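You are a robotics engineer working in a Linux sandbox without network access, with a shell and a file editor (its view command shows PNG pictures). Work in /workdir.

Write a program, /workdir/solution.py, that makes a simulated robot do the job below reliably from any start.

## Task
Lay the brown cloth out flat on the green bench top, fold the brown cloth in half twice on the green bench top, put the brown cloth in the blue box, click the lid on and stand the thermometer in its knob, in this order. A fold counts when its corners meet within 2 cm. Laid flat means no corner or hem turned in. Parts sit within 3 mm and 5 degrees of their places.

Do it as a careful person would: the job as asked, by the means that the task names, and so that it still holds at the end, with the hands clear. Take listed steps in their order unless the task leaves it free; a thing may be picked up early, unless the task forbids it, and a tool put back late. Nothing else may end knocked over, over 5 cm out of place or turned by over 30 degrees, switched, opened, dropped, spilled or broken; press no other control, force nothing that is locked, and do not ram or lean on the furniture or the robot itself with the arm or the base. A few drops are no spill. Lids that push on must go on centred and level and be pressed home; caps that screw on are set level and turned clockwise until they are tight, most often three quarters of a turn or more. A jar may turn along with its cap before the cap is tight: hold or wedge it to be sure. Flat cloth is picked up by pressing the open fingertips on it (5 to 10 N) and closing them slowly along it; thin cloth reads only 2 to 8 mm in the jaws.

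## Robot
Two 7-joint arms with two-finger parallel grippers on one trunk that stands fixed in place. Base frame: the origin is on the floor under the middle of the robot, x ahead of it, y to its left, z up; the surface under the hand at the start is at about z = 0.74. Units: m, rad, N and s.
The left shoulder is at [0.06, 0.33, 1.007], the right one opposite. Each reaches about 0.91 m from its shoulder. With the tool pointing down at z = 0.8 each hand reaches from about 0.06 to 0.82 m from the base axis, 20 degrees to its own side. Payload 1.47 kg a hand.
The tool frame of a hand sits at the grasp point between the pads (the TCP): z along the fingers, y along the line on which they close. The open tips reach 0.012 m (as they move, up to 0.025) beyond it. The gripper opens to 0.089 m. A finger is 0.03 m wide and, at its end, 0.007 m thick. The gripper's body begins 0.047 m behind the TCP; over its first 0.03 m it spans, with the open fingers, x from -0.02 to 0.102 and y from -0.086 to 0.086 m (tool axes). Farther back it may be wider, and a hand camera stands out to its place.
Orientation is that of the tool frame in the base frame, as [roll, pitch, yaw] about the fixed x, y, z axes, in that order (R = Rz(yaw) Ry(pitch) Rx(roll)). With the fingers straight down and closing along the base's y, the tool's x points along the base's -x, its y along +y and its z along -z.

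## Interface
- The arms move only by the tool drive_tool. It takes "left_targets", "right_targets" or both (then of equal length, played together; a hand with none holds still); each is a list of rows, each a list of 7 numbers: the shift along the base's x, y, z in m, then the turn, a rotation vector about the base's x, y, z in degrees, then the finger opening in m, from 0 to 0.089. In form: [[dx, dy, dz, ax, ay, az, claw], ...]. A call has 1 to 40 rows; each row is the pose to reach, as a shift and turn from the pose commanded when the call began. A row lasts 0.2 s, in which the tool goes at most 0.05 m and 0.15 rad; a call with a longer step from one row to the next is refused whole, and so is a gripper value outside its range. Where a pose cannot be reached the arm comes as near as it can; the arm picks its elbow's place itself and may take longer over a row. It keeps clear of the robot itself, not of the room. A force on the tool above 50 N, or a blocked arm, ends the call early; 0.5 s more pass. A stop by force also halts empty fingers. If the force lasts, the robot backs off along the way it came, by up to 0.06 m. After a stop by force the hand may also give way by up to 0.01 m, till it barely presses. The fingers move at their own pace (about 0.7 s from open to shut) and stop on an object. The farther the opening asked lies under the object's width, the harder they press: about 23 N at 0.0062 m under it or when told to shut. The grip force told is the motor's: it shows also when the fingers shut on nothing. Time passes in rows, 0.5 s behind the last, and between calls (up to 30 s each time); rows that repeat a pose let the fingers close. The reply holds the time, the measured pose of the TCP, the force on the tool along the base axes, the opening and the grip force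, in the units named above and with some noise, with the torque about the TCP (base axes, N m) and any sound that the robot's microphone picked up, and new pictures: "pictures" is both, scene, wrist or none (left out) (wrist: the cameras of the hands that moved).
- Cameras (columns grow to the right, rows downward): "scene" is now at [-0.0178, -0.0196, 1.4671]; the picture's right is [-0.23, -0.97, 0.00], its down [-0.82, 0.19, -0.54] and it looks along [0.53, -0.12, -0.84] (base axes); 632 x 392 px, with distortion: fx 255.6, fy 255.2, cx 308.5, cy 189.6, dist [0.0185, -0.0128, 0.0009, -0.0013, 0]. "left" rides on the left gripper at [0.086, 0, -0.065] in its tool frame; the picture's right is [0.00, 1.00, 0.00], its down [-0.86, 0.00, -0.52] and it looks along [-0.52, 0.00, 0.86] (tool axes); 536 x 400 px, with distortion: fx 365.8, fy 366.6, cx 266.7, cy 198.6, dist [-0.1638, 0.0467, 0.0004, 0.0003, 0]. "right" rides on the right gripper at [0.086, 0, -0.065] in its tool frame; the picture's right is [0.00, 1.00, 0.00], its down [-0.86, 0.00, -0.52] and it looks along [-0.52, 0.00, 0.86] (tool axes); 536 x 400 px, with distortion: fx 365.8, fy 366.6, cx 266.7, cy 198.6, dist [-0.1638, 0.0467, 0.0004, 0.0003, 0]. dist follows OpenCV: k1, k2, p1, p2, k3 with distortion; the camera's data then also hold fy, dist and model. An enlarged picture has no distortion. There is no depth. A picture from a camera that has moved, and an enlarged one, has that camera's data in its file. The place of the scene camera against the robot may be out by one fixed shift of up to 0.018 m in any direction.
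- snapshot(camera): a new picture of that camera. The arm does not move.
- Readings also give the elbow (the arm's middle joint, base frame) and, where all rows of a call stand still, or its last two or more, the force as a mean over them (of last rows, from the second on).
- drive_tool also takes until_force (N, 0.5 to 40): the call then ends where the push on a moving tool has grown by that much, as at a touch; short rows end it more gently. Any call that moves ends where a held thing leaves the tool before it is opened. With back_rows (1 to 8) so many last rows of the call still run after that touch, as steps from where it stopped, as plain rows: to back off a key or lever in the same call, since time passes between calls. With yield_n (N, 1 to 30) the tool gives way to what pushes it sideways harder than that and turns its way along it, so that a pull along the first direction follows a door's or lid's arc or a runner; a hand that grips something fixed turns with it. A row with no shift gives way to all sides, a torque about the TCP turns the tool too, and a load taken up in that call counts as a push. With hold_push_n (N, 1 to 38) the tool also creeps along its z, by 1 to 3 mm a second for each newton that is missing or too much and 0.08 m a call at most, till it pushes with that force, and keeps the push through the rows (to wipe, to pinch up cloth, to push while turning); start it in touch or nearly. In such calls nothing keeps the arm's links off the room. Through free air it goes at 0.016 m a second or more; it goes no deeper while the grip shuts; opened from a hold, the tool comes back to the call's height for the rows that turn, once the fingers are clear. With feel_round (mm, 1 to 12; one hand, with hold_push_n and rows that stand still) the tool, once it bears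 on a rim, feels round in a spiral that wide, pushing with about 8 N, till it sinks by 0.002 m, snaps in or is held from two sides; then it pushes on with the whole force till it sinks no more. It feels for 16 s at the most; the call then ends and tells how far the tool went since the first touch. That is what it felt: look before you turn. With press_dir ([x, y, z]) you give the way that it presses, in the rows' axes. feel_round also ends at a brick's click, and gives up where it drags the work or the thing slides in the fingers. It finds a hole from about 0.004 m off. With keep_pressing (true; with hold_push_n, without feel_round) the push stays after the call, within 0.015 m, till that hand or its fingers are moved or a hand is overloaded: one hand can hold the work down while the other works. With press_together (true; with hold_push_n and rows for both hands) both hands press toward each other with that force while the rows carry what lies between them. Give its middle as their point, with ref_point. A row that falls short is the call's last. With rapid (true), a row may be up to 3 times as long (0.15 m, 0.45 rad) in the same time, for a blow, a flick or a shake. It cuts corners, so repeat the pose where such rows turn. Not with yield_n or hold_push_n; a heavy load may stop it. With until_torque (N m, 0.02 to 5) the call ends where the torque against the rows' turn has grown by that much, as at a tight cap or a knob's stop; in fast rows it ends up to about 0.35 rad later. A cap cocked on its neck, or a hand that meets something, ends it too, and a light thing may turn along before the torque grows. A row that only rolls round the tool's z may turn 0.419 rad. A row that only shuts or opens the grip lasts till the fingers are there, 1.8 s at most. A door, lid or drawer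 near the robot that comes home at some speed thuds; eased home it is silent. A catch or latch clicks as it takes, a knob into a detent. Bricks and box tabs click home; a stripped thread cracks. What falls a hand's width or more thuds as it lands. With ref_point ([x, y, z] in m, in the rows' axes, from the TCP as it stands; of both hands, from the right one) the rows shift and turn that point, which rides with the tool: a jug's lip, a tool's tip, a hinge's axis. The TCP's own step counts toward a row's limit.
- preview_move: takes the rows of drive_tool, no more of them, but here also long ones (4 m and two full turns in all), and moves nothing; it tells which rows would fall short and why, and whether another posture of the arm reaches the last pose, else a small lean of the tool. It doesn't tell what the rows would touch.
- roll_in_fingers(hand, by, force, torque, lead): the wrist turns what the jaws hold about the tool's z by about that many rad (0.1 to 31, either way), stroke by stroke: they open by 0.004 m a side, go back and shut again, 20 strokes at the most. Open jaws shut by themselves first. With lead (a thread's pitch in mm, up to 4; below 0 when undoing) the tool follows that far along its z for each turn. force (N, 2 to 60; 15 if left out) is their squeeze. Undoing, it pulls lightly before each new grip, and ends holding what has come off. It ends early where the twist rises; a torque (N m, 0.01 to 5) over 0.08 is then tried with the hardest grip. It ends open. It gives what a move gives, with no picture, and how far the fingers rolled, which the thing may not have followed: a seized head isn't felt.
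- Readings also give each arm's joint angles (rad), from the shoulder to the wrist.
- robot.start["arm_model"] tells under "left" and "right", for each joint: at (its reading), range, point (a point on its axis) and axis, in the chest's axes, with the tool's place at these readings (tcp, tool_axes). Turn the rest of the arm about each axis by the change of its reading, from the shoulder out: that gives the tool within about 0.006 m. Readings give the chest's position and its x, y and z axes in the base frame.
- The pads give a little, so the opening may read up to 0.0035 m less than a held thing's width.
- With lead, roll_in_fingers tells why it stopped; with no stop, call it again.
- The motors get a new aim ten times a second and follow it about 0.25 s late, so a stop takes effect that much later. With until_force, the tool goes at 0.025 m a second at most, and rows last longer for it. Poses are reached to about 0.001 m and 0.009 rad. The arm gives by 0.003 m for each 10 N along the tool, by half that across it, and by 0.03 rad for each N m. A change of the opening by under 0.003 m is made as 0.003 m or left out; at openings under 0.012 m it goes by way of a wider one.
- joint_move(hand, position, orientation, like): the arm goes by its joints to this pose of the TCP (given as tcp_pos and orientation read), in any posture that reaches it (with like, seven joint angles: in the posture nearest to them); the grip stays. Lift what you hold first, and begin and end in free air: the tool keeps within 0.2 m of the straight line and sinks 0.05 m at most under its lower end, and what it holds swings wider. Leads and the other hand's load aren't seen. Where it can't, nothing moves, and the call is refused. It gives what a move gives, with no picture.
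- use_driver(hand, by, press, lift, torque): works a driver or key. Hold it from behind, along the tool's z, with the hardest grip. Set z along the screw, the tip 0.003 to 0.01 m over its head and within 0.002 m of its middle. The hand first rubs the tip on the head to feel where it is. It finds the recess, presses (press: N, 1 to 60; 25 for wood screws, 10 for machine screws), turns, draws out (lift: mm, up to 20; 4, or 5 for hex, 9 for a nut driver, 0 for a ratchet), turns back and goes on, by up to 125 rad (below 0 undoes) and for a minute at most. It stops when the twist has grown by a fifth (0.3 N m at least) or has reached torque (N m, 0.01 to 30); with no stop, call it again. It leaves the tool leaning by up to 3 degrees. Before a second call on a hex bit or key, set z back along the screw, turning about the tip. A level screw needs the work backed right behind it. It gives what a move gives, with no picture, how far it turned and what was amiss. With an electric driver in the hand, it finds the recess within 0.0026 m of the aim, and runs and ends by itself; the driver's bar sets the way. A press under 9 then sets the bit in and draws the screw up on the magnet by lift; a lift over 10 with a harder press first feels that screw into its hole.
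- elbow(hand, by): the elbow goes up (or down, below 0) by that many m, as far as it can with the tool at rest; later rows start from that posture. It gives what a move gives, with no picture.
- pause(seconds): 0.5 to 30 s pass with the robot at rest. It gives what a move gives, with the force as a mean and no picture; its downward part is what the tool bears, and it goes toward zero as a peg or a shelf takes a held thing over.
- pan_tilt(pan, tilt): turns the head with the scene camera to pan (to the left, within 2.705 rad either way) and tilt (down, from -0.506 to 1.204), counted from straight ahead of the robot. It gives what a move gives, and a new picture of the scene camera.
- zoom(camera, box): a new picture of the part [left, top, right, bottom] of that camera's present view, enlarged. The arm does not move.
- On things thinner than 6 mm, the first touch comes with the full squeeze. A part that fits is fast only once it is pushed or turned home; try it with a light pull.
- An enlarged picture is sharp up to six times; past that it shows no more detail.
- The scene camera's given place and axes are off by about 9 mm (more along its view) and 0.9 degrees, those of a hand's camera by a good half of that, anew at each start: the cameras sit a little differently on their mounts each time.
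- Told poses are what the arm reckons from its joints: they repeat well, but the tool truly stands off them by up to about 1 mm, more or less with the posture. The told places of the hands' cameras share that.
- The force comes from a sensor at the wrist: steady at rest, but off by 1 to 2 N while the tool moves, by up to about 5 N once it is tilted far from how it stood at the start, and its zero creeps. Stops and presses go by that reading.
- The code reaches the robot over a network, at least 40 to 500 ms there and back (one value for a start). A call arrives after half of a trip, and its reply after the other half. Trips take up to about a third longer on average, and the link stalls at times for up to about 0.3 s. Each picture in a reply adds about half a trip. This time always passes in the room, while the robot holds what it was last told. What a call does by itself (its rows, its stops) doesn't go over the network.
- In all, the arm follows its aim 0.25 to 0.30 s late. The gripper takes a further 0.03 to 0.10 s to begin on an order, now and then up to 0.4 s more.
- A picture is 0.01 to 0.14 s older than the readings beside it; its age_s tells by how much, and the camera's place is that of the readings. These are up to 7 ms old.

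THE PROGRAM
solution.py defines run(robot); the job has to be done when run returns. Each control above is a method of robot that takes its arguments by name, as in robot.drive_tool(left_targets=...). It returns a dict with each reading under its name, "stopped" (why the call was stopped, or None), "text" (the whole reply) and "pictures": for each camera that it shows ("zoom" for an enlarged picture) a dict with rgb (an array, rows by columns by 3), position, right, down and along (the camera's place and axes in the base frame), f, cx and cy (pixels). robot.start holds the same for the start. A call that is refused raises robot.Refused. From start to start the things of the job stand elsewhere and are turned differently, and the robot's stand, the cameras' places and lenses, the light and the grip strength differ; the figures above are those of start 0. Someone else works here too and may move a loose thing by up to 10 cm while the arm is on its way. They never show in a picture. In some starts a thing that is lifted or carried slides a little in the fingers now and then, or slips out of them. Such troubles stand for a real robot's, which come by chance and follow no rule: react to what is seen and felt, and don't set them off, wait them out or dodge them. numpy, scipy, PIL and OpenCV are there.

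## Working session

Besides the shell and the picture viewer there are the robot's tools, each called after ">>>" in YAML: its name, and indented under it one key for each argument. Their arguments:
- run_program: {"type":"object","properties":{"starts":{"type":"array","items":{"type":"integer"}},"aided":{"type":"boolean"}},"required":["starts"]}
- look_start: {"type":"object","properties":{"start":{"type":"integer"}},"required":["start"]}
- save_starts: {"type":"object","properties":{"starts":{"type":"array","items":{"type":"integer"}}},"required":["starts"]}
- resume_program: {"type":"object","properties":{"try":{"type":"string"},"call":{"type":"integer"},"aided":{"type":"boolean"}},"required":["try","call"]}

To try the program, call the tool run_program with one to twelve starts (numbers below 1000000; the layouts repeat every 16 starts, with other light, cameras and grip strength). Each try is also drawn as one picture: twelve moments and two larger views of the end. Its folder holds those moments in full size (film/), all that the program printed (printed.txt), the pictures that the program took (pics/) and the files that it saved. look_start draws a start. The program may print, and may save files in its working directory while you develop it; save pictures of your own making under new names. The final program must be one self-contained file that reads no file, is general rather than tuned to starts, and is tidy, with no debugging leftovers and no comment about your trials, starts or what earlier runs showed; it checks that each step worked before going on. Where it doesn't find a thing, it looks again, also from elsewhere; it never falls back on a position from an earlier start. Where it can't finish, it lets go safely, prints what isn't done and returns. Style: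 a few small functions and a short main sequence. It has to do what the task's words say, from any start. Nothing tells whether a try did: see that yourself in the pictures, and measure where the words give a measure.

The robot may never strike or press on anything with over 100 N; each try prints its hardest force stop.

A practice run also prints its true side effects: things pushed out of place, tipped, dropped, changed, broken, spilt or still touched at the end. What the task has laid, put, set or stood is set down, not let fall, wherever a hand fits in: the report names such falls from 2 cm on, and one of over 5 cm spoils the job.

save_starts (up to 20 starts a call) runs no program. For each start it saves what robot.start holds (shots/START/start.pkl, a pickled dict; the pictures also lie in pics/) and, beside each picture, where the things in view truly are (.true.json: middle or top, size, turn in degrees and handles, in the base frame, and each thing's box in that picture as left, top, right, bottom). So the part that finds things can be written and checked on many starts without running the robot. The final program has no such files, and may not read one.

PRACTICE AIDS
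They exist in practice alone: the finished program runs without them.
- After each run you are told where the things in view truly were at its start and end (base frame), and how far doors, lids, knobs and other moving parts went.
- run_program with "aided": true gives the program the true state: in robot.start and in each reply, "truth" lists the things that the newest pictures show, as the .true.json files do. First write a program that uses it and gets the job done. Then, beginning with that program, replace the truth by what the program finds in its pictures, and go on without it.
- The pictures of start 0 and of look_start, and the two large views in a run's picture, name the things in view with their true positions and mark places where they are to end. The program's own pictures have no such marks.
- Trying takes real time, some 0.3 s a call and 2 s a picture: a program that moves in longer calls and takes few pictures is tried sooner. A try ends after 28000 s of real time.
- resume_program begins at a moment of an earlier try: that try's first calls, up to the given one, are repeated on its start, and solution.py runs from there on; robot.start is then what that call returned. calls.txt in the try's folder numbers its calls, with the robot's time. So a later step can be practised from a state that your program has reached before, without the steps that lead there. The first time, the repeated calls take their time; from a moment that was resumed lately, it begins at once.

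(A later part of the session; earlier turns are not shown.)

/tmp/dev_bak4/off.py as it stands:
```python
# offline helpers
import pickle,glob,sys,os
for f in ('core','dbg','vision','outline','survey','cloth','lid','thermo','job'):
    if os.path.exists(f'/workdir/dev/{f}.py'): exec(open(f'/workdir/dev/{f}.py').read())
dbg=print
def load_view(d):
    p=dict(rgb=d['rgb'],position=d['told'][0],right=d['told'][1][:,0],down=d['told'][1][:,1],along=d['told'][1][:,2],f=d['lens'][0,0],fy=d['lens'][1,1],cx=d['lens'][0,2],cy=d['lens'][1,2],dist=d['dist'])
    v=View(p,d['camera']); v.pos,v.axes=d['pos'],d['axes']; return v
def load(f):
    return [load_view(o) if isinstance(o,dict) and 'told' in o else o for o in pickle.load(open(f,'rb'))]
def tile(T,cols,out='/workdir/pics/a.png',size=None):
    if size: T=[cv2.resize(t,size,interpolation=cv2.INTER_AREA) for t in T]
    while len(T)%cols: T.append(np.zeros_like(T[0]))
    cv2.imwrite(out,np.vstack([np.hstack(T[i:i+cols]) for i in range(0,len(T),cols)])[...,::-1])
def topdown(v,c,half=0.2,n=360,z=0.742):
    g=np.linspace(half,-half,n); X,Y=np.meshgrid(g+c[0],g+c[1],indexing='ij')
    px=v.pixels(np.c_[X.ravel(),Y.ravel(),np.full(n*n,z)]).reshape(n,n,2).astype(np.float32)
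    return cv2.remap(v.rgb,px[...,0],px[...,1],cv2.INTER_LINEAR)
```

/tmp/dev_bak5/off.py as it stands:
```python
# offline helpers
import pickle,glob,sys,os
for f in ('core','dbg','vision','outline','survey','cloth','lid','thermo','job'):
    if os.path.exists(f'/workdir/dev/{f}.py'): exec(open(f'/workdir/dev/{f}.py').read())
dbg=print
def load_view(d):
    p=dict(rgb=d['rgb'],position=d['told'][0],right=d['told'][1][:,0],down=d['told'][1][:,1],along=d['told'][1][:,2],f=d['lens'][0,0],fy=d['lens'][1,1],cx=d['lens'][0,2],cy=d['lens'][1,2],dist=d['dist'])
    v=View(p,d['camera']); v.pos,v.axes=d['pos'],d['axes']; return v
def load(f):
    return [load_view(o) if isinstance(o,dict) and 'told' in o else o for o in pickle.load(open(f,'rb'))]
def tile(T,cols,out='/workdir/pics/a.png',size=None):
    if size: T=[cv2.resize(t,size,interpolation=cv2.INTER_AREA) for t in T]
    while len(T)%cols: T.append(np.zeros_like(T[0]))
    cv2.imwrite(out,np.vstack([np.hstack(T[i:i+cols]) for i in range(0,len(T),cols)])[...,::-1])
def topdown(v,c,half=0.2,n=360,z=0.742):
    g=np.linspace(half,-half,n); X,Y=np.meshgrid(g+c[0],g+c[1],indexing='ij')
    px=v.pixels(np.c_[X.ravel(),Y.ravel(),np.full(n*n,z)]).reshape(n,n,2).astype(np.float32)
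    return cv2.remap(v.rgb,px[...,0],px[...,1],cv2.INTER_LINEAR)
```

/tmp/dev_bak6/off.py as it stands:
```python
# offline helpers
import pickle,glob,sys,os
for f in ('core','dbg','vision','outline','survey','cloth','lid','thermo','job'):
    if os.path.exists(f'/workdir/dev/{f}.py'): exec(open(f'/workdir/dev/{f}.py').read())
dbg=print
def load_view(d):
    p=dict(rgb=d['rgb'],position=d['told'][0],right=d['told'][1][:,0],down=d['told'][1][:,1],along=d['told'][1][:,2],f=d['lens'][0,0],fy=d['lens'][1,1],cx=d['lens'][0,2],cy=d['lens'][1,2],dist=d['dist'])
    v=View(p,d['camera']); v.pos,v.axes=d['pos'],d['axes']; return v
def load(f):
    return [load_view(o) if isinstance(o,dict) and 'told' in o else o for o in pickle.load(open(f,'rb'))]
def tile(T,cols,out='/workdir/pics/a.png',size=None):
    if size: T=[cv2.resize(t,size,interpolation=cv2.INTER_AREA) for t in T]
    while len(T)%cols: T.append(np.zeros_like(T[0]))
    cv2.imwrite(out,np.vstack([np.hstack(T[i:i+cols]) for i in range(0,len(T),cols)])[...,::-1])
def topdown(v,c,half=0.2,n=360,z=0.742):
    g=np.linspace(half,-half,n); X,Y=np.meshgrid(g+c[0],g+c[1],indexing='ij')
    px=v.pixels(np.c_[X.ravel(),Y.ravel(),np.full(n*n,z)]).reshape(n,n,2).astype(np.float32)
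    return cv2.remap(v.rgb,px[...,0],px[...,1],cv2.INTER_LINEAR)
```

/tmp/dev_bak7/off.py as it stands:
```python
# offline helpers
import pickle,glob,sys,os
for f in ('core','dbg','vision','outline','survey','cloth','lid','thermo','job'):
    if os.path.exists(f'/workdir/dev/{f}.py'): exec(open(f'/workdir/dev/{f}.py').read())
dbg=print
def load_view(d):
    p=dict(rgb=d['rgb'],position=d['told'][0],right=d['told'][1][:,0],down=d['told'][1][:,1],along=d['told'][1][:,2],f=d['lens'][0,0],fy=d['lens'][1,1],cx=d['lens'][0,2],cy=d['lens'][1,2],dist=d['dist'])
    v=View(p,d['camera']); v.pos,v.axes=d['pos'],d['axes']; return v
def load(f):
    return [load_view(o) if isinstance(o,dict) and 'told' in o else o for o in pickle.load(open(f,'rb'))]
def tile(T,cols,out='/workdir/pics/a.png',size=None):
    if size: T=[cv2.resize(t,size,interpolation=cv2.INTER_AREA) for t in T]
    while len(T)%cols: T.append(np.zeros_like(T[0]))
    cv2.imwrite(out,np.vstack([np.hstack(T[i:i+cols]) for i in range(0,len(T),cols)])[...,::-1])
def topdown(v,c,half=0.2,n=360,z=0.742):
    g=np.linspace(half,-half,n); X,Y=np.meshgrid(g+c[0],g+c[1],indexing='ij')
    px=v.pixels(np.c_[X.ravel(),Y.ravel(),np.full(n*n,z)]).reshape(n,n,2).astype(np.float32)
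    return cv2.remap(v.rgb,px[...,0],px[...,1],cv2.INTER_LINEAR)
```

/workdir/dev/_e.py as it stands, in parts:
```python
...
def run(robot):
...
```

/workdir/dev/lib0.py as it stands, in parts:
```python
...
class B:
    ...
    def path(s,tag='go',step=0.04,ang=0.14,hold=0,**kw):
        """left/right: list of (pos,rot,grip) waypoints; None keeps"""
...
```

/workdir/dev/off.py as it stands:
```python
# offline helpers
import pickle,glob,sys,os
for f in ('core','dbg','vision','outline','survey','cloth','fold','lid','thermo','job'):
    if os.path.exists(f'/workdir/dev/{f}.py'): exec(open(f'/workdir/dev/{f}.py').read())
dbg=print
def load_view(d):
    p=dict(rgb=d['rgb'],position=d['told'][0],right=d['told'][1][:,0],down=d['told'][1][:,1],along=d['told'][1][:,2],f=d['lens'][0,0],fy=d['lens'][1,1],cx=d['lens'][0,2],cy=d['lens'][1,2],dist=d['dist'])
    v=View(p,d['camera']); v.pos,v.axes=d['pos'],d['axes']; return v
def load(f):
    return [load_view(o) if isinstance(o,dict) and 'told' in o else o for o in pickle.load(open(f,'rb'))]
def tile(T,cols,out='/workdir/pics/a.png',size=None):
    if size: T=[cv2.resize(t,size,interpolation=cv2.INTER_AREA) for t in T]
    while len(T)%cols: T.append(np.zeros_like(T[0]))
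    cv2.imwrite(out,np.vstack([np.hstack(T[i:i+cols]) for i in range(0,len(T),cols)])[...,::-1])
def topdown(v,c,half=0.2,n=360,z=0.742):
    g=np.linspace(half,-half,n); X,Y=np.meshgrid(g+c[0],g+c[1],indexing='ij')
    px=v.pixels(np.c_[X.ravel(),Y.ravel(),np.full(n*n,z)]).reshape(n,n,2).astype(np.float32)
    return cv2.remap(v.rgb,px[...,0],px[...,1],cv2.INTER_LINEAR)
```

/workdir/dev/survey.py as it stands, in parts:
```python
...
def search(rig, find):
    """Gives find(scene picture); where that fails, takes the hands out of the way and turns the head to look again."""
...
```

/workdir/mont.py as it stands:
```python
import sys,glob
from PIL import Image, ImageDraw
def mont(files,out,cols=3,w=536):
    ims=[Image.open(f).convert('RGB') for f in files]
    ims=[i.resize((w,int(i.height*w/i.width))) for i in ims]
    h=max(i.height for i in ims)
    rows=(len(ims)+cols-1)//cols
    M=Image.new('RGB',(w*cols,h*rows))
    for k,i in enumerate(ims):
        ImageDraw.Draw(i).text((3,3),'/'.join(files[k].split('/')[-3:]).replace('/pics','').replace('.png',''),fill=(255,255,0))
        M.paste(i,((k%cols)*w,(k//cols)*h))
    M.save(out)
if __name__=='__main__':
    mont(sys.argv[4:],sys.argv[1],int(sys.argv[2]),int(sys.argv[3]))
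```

View /workdir/pics/a.png

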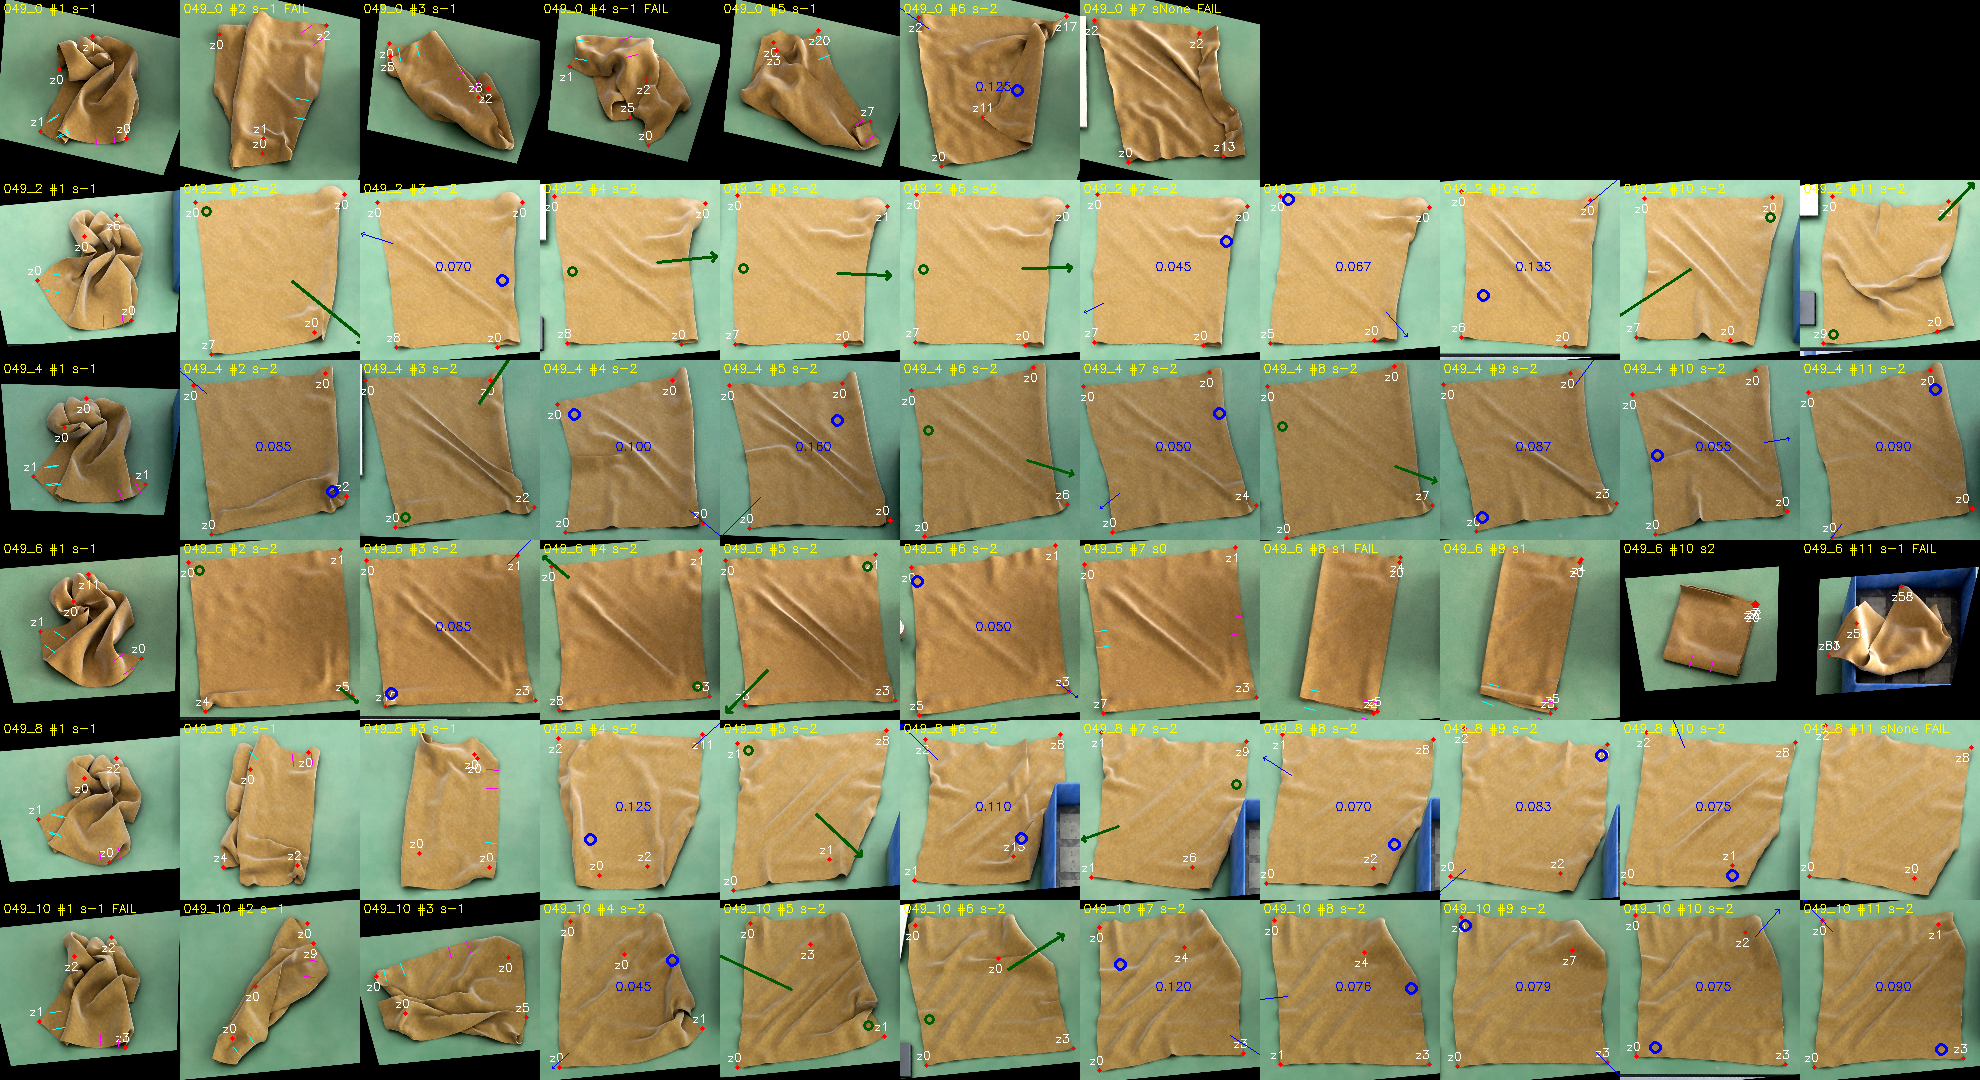

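```bash
cd /workdir && ROWS=1 python3 /tmp/seq.py 11 180 049_start{1,3,5,7,9,11}:1-11
```

```text
(no output)
```

View /workdir/pics/a.png

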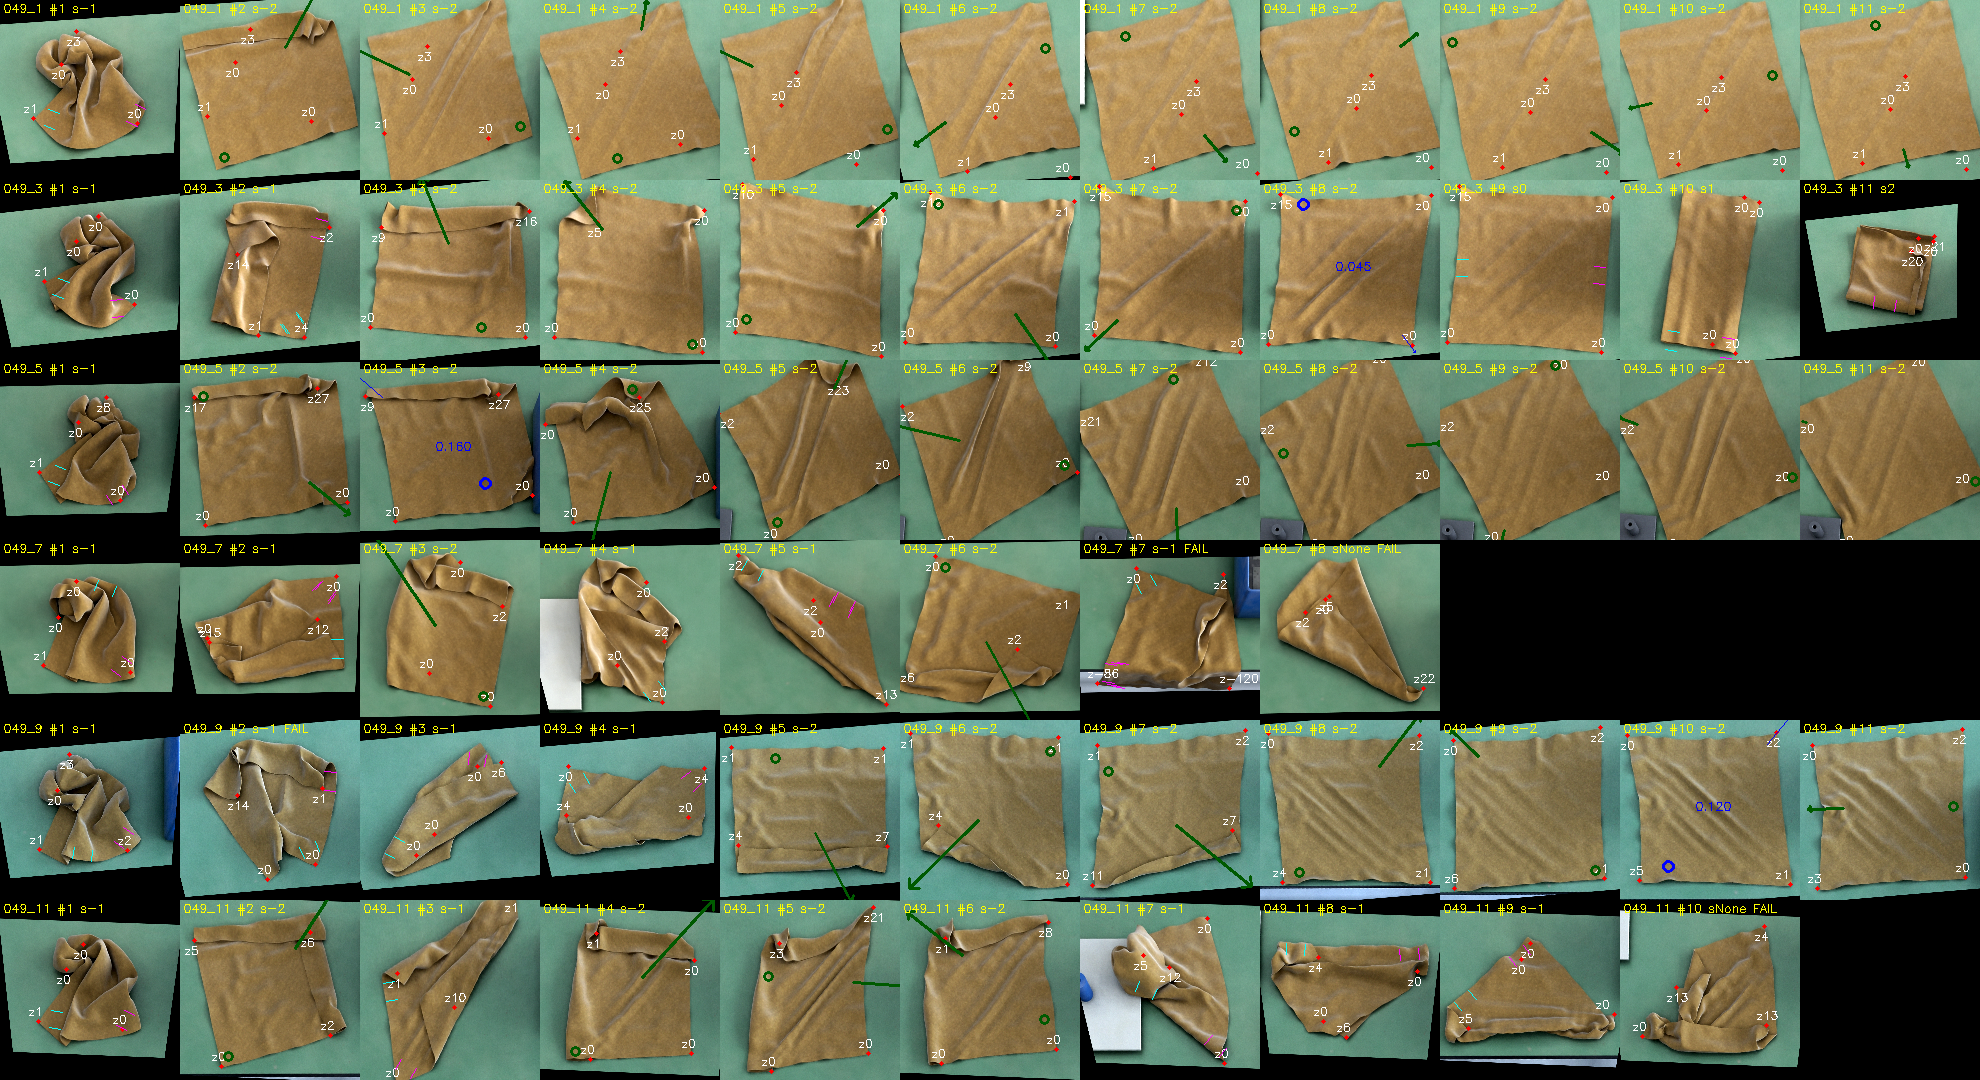

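```bash
cd /workdir && cat /tmp/stagepics.py | head -20; cat > /tmp/sp.py <<'E'
# sp.py COLS W pattern run... : pictures of the calls whose log line matches the pattern (in the given stage)
import sys,re,glob,os,subprocess
cols,w,stage,pat,kinds=sys.argv[1:6]; files=[]
for r in sys.argv[6:]:
    calls=[l for l in open(f'/workdir/runs/{r}/log.txt')]
    pics=sorted(glob.glob(f'/workdir/runs/{r}/pics/*.png'))
    import json
    byt={}
    for p in pics:
        byt.setdefault(int(os.path.basename(p).split('_')[0]),[]).append(p)
    st=None
    for l in calls:
        if l.startswith('STAGE'): st=l.split()[1]
        m=re.match(r'\[(\d+)\] (\S+)',l)
        if m and st==stage and re.search(pat,m[2]):
            files+=[p for p in byt.get(int(m[1])-int(os.environ.get('OFF',0)),[]) if re.search(kinds,os.path.basename(p))]
subprocess.run(['python3','/workdir/mont.py','/workdir/pics/a.png',cols,w]+files)
print(len(files))
E
ls runs/049_start3/pics | tail -50 | tr '\n' ' '; grep -n -A22 'STAGE 0' runs/049_start3/log.txt | grep -v STATE | cut -c1-60
```

```text
import sys,glob,re,os
out=[]
for run in sys.argv[2:]:
    run,which=(run.split(':')+['-1'])[:2]
    fs=sorted(glob.glob(f'/workdir/runs/{run}/pics/*.png')); s=''.join(os.path.basename(f)[4] for f in fs)
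    if sys.argv[1]=='box':
        m=list(re.finditer('zszsrrrrsrsrsz',s))[-1]; i=m.start()
        out+=[fs[i+k] for k in (0,4,5,6,7,13)]
    else:
        m=list(re.finditer('zsr(?:l?r)+?slrslrsz',s))[int(which)]; i,j=m.start(),m.end()
        out+=[fs[k] for k in (i+2,i+6,i+5,i+10,j-9,j-1)]
print(' '.join(out))
195_left.json 195_left.png 195_right.json 195_right.png 196_left.json 196_left.png 196_right.json 196_right.png 197_left.json 197_left.png 197_right.json 197_right.png 198_left.json 198_left.png 198_right.json 198_right.png 198_scene.json 198_scene.png 199_left.json 199_left.png 199_right.json 199_right.png 204_scene.json 204_scene.png 205_zoom.json 205_zoom.png 206_scene.json 206_scene.png 207_zoom.json 207_zoom.png 209_scene.json 209_scene.png 211_right.json 211_right.png 212_right.json 212_right.png 213_right.json 213_right.png 214_right.json 214_right.png 214_scene.json 214_scene.png 215_right.json 215_right.png 215_scene.json 215_scene.png 219_scene.json 219_scene.png 220_zoom.json 220_zoom.png 241:STAGE 0 real 803
243-[157] go<hover<first_fold  t=331.0 | l [0.5093, 0.1943, 
244-[158] look<hover<first_fold snapshot t=331.0 taken
245-   stray 0
246-   TRUE cloth hover  0.98 0.756 d [316, 320, 327, 325, 4
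247-[159] go<pinch<first_fold  t=332.7 | l [0.5105, 0.194, 0
248-[160] press<pinch<first_fold  t=334.8 | l [0.5122, 0.193
249-[161] press<pinch<first_fold  t=343.5 | l [0.5129, 0.193
250-[162] pinch<first_fold<pack_cloth  t=345.6 | l [0.5096, 
251-[163] go<through<lift  t=351.1 | l [0.329, -0.0866, 0.94
252-[164] tauten<hang_and_lay<first_fold  t=352.4 | l [0.323
253-half 0.14605800185929443
254-[165] go<through<lay  t=357.2 | l [0.3663, 0.1451, 0.772
255-[166] go<slip_off<first_fold  t=358.9 | l [0.3663, 0.145
256-[167] slip_off<first_fold<pack_cloth  t=361.1 | l [0.372
257-[168] park<pack_cloth<persist  t=365.3 | l [0.3496, 0.44
258-[169] look<see_cloth<pack_cloth snapshot t=365.3 taken
259-[170] zoom<see_cloth<pack_cloth zoom t=365.3 4.01 times
260-   TRUE cloth  [[0.33, 0.003, 0.741], [0.349, 0.051, 0.7
261-   SEEN sides [0.3287 0.163  0.3273 0.1585] blunt 0.0063
262-STAGE 1 real 907
```

```bash
cd /workdir && wc -l dev/*.py && cat dev/core.py
```

```text
    12 dev/_e.py
   462 dev/cloth.py
   139 dev/cloth_old.py
   212 dev/core.py
    45 dev/dbg.py
    25 dev/e1.py
    12 dev/e10.py
     9 dev/e11.py
    23 dev/e12.py
    26 dev/e13.py
    36 dev/e14.py
     6 dev/e15.py
    11 dev/e16.py
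    24 dev/e17.py
    26 dev/e18.py
    22 dev/e19.py
    30 dev/e2.py
    22 dev/e3.py
    33 dev/e4.py
    23 dev/e5.py
    27 dev/e6.py
    27 dev/e7.py
    20 dev/e8.py
    40 dev/e9.py
    77 dev/fold.py
   138 dev/job.py
    33 dev/kin.py
    67 dev/lib0.py
   141 dev/lid.py
    11 dev/m1.py
    11 dev/m2.py
    12 dev/m3.py
    18 dev/off.py
   102 dev/outline.py
   132 dev/survey.py
    29 dev/t_cal.py
    30 dev/t_cal2.py
    13 dev/t_tips.py
   167 dev/thermo.py
   145 dev/vision.py
    17 dev/x1.py
  2455 total
import contextlib
import itertools
import re
import cv2
import numpy as np
from types import SimpleNamespace
from scipy.ndimage import gaussian_filter1d, maximum_filter1d
from scipy.optimize import least_squares
from scipy.spatial.transform import Rotation as Rot

BENCH = 0.74
SIDE = {"left": 1, "right": -1}          # the sign of y on each hand's own side
SHOULDER = {hand: np.array([0.06, 0.33 * sign]) for hand, sign in SIDE.items()}
OPEN = 0.089
UP = np.array([0, 0, 1.0])
HOME_JOINTS = [0.6, -0.75, -0.6, 2.15, -0.4, 1.6, -1.5]
DOWN = Rot.from_euler("xyz", [np.pi, 0, np.pi])


class Failed(Exception):
    """A step could not be done."""


def unit(v):
    return np.asarray(v, float) / np.linalg.norm(v)


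def heading(v):
    return np.degrees(np.arctan2(v[1], v[0]))


def direction(angle):
    return np.array([np.cos(np.radians(angle)), np.sin(np.radians(angle))])


def across(v):
    return np.array([-v[1], v[0]])


def wrapped(angle, period=360):
    return (angle + period / 2) % period - period / 2


def at(xy, z):
    return np.array([xy[0], xy[1], z], float)


# ------------------------------------------------------------------ motion

class Pose:
    """A hand's place, yaw (0: camera toward the robot), lean of the fingers (degrees along x, y) and opening."""

    def __init__(self, pos, yaw, lean=(0, 0), grip=OPEN):
        self.pos, self.yaw, self.lean, self.grip = np.array(pos, float), yaw, np.array(lean, float), grip

    def but(self, **changes):
        return Pose(**{**vars(self), **changes})

    def moved(self, shift, **changes):
        return self.but(pos=self.pos + shift, **changes)

    def toward(self, other, part):
        return Pose(**{k: v + part * (vars(other)[k] - v) for k, v in vars(self).items()})

    @property
    def rot(self):
        swing = Rot.from_rotvec([self.lean[1], -self.lean[0], 0], degrees=True)
        return swing * Rot.from_euler("z", self.yaw, degrees=True) * DOWN

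    def point(self, local):
        """Where a point given in the tool's axes is."""
        return self.pos + self.rot.apply(local)

    def placing(self, local, goal):
        """This pose shifted so that a point given in the tool's axes is at the goal."""
        return self.moved(goal - self.point(local))


def leaning(point, yaw, lean, grip, depth):
    """The pose with this point so far beyond the TCP, the fingers leaning by so much toward the camera's side."""
    return Pose(point, yaw, lean * direction(yaw + 180), grip).placing([0, 0, depth], point)


def wrist_yaw(hand, yaw):
    """The same yaw, within the range through which this wrist turns freely."""
    middle = 150 * SIDE[hand]
    return wrapped(yaw - middle) + middle


def stretch_of(hand, point):
    return np.linalg.norm(point[:2] - SHOULDER[hand])


def reach_lean(hand, point):
    """How far the fingers must point away from the shoulder to reach a point."""
    upright = 0.69 - 2.0 * max(point[2] - 0.9, 0) ** 2
    return unit(point[:2] - SHOULDER[hand]) * np.clip((stretch_of(hand, point) - upright) / 0.0038, 0, 45)


def above(hand, pose):
    """The pose from which the hand comes down to this one."""
    pos = at(pose.pos, max(pose.pos[2], 0.925))
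    return pose.but(pos=pos, lean=max(pose.lean, reach_lean(hand, pos), key=np.linalg.norm))


def pose_of(hand, pos, rot, grip=OPEN):
    z = rot.apply([0, 0, 1])
    lean = z[:2] / max(np.linalg.norm(z[:2]), 1e-9) * np.degrees(np.arctan2(np.linalg.norm(z[:2]), -z[2]))
    twist = Pose(pos, 0, lean).rot.inv() * rot
    return Pose(pos, wrist_yaw(hand, -np.degrees(twist.as_rotvec()[2])), lean, grip)


class Rig:
    """Moves the hands through absolute poses, takes pictures and keeps the newest readings."""

    def __init__(self, robot):
        self.robot, self.last, self.sounds = robot, robot.start, []
        self.grip = {hand: OPEN for hand in SIDE}
        self.mounts = {camera: np.zeros(6) for camera in ("left", "right", "scene")}

    def call(self, name, **args):
        self.last = {**self.last, **getattr(self.robot, name)(**args)}
        self.sounds += [line for line in self.last["text"].splitlines() if line.startswith("heard")]
        dbg_call(self, name, args)  #DBG
        return self.last

    def pose(self, hand):
        rot = Rot.from_euler("xyz", self.last[hand + "_orientation"])
        return pose_of(hand, self.last[hand + "_tcp_pos"], rot, self.grip[hand])

    def force(self, hand):
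        return np.array(self.last[hand + "_contact_force"], float)

    def width(self, hand):
        return self.last[hand + "_grip_width"]

    def steps(self, paths, step, turn):
        """Cuts equally long lists of poses, one for each hand, into short steps; the present poses come first."""
        paths = {h: [self.pose(h)] + (p if isinstance(p, list) else [p]) for h, p in paths.items()}
        steps = [{h: p[0] for h, p in paths.items()}]
        for k in range(1, len(next(iter(paths.values())))):
            legs = {h: (p[k - 1], p[k]) for h, p in paths.items()}
            count = int(max(1 + max(np.linalg.norm(b.pos - a.pos) / step,
                                    np.radians(abs(b.yaw - a.yaw) + np.linalg.norm(b.lean - a.lean)) / turn)
                            for a, b in legs.values()))
            steps += [{h: a.toward(b, (i + 1) / count) for h, (a, b) in legs.items()} for i in range(count)]
        return steps

    def targets(self, steps):
        return {h + "_targets": [self.row(origin, s[h]) for s in steps[1:]] for h, origin in steps[0].items()}

    def move(self, paths, step=0.04, turn=0.14, rest=0, **options):
        """Moves the hands through their poses, also past one that they only just miss; gives the reason if it is stopped."""
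        steps = self.steps(paths, step, turn)
        steps += steps[-1:] * rest
        while len(steps) > 1:
            self.grip.update({h: p.grip for h, p in steps[:41][-1].items()})
            reply = self.call("drive_tool", **self.targets(steps[:41]), **options)
            short = re.search(r"row (\d+): .* short by ([\d.]+) m", reply["text"])
            left = steps[1 + (int(short[1]) if short else 40):]
            if reply["stopped"] or not left or short and float(short[2]) > 0.015:
                break
            steps = self.steps({h: [s[h] for s in left] for h in paths}, step, turn)
        return self.last["stopped"]

    def reaches(self, paths):
        """Whether the arms could follow these paths."""
        text = self.robot.preview_move(**self.targets(self.steps(paths, 0.15, 0.8)))["text"]
        dbg("   PREVIEW", text[:300].replace("\n", " "))  #DBG
        return all(float(short) < 0.004 for short in re.findall(r"short by ([\d.]+) m", text))

    @staticmethod
    def row(origin, pose):
        turn = (pose.rot * origin.rot.inv()).as_rotvec(degrees=True)
        return [float(v) for v in (*(pose.pos - origin.pos), *turn, np.clip(pose.grip, 0, OPEN))]

    def home(self, hand):
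        return Pose([0.35, 0.44 * SIDE[hand], 1.1], 90 * SIDE[hand])

    def reset_posture(self, hand):
        goal = self.home(hand)
        with contextlib.suppress(self.robot.Refused):
            self.call("joint_move", hand=hand, position=goal.pos.tolist(),
                      orientation=goal.rot.as_euler("xyz").tolist(), like=HOME_JOINTS)

    def look(self, camera):
        return View(self.call("snapshot", camera=camera)["pictures"][camera], camera, self.mounts[camera])

    def zoom(self, view, points):
        """An enlarged picture of the part of a present view that shows these points."""
        pixels, size = view.pixels(points), view.rgb.shape[1::-1]
        low, high = np.clip(pixels.min(0), 0, np.subtract(size, 40)), np.clip(pixels.max(0), 40, size)
        picture = self.call("zoom", camera=view.camera, box=[int(v) for v in (*low, *high)])["pictures"]["zoom"]
        return View(picture, view.camera, self.mounts[view.camera])

    def go(self, paths, **options):
        """A move that has to arrive."""
        if self.move(paths, **options):
            raise Failed("a move was cut short: " + self.last["stopped"])
        for hand, path in paths.items():
            if np.linalg.norm(self.pose(hand).pos - (path[-1] if isinstance(path, list) else path).pos) > 0.018:
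                raise Failed("the %s hand fell short of its aim" % hand)

    def park(self, *hands):
        """Raises the hands and takes them out of the scene camera's view, in their home posture."""
        hands = hands or SIDE
        self.move({h: [above(h, self.pose(h)), self.home(h)] for h in hands}, step=0.048)
        for hand in hands:
            if np.linalg.norm(self.pose(hand).pos - self.home(hand).pos) > 0.02:
                self.move({hand: [above(hand, self.pose(hand)), self.home(hand)]})
            if np.abs(np.subtract(self.last[hand + "_joint angles"], HOME_JOINTS)).max() > 0.6:
                self.reset_posture(hand)
```

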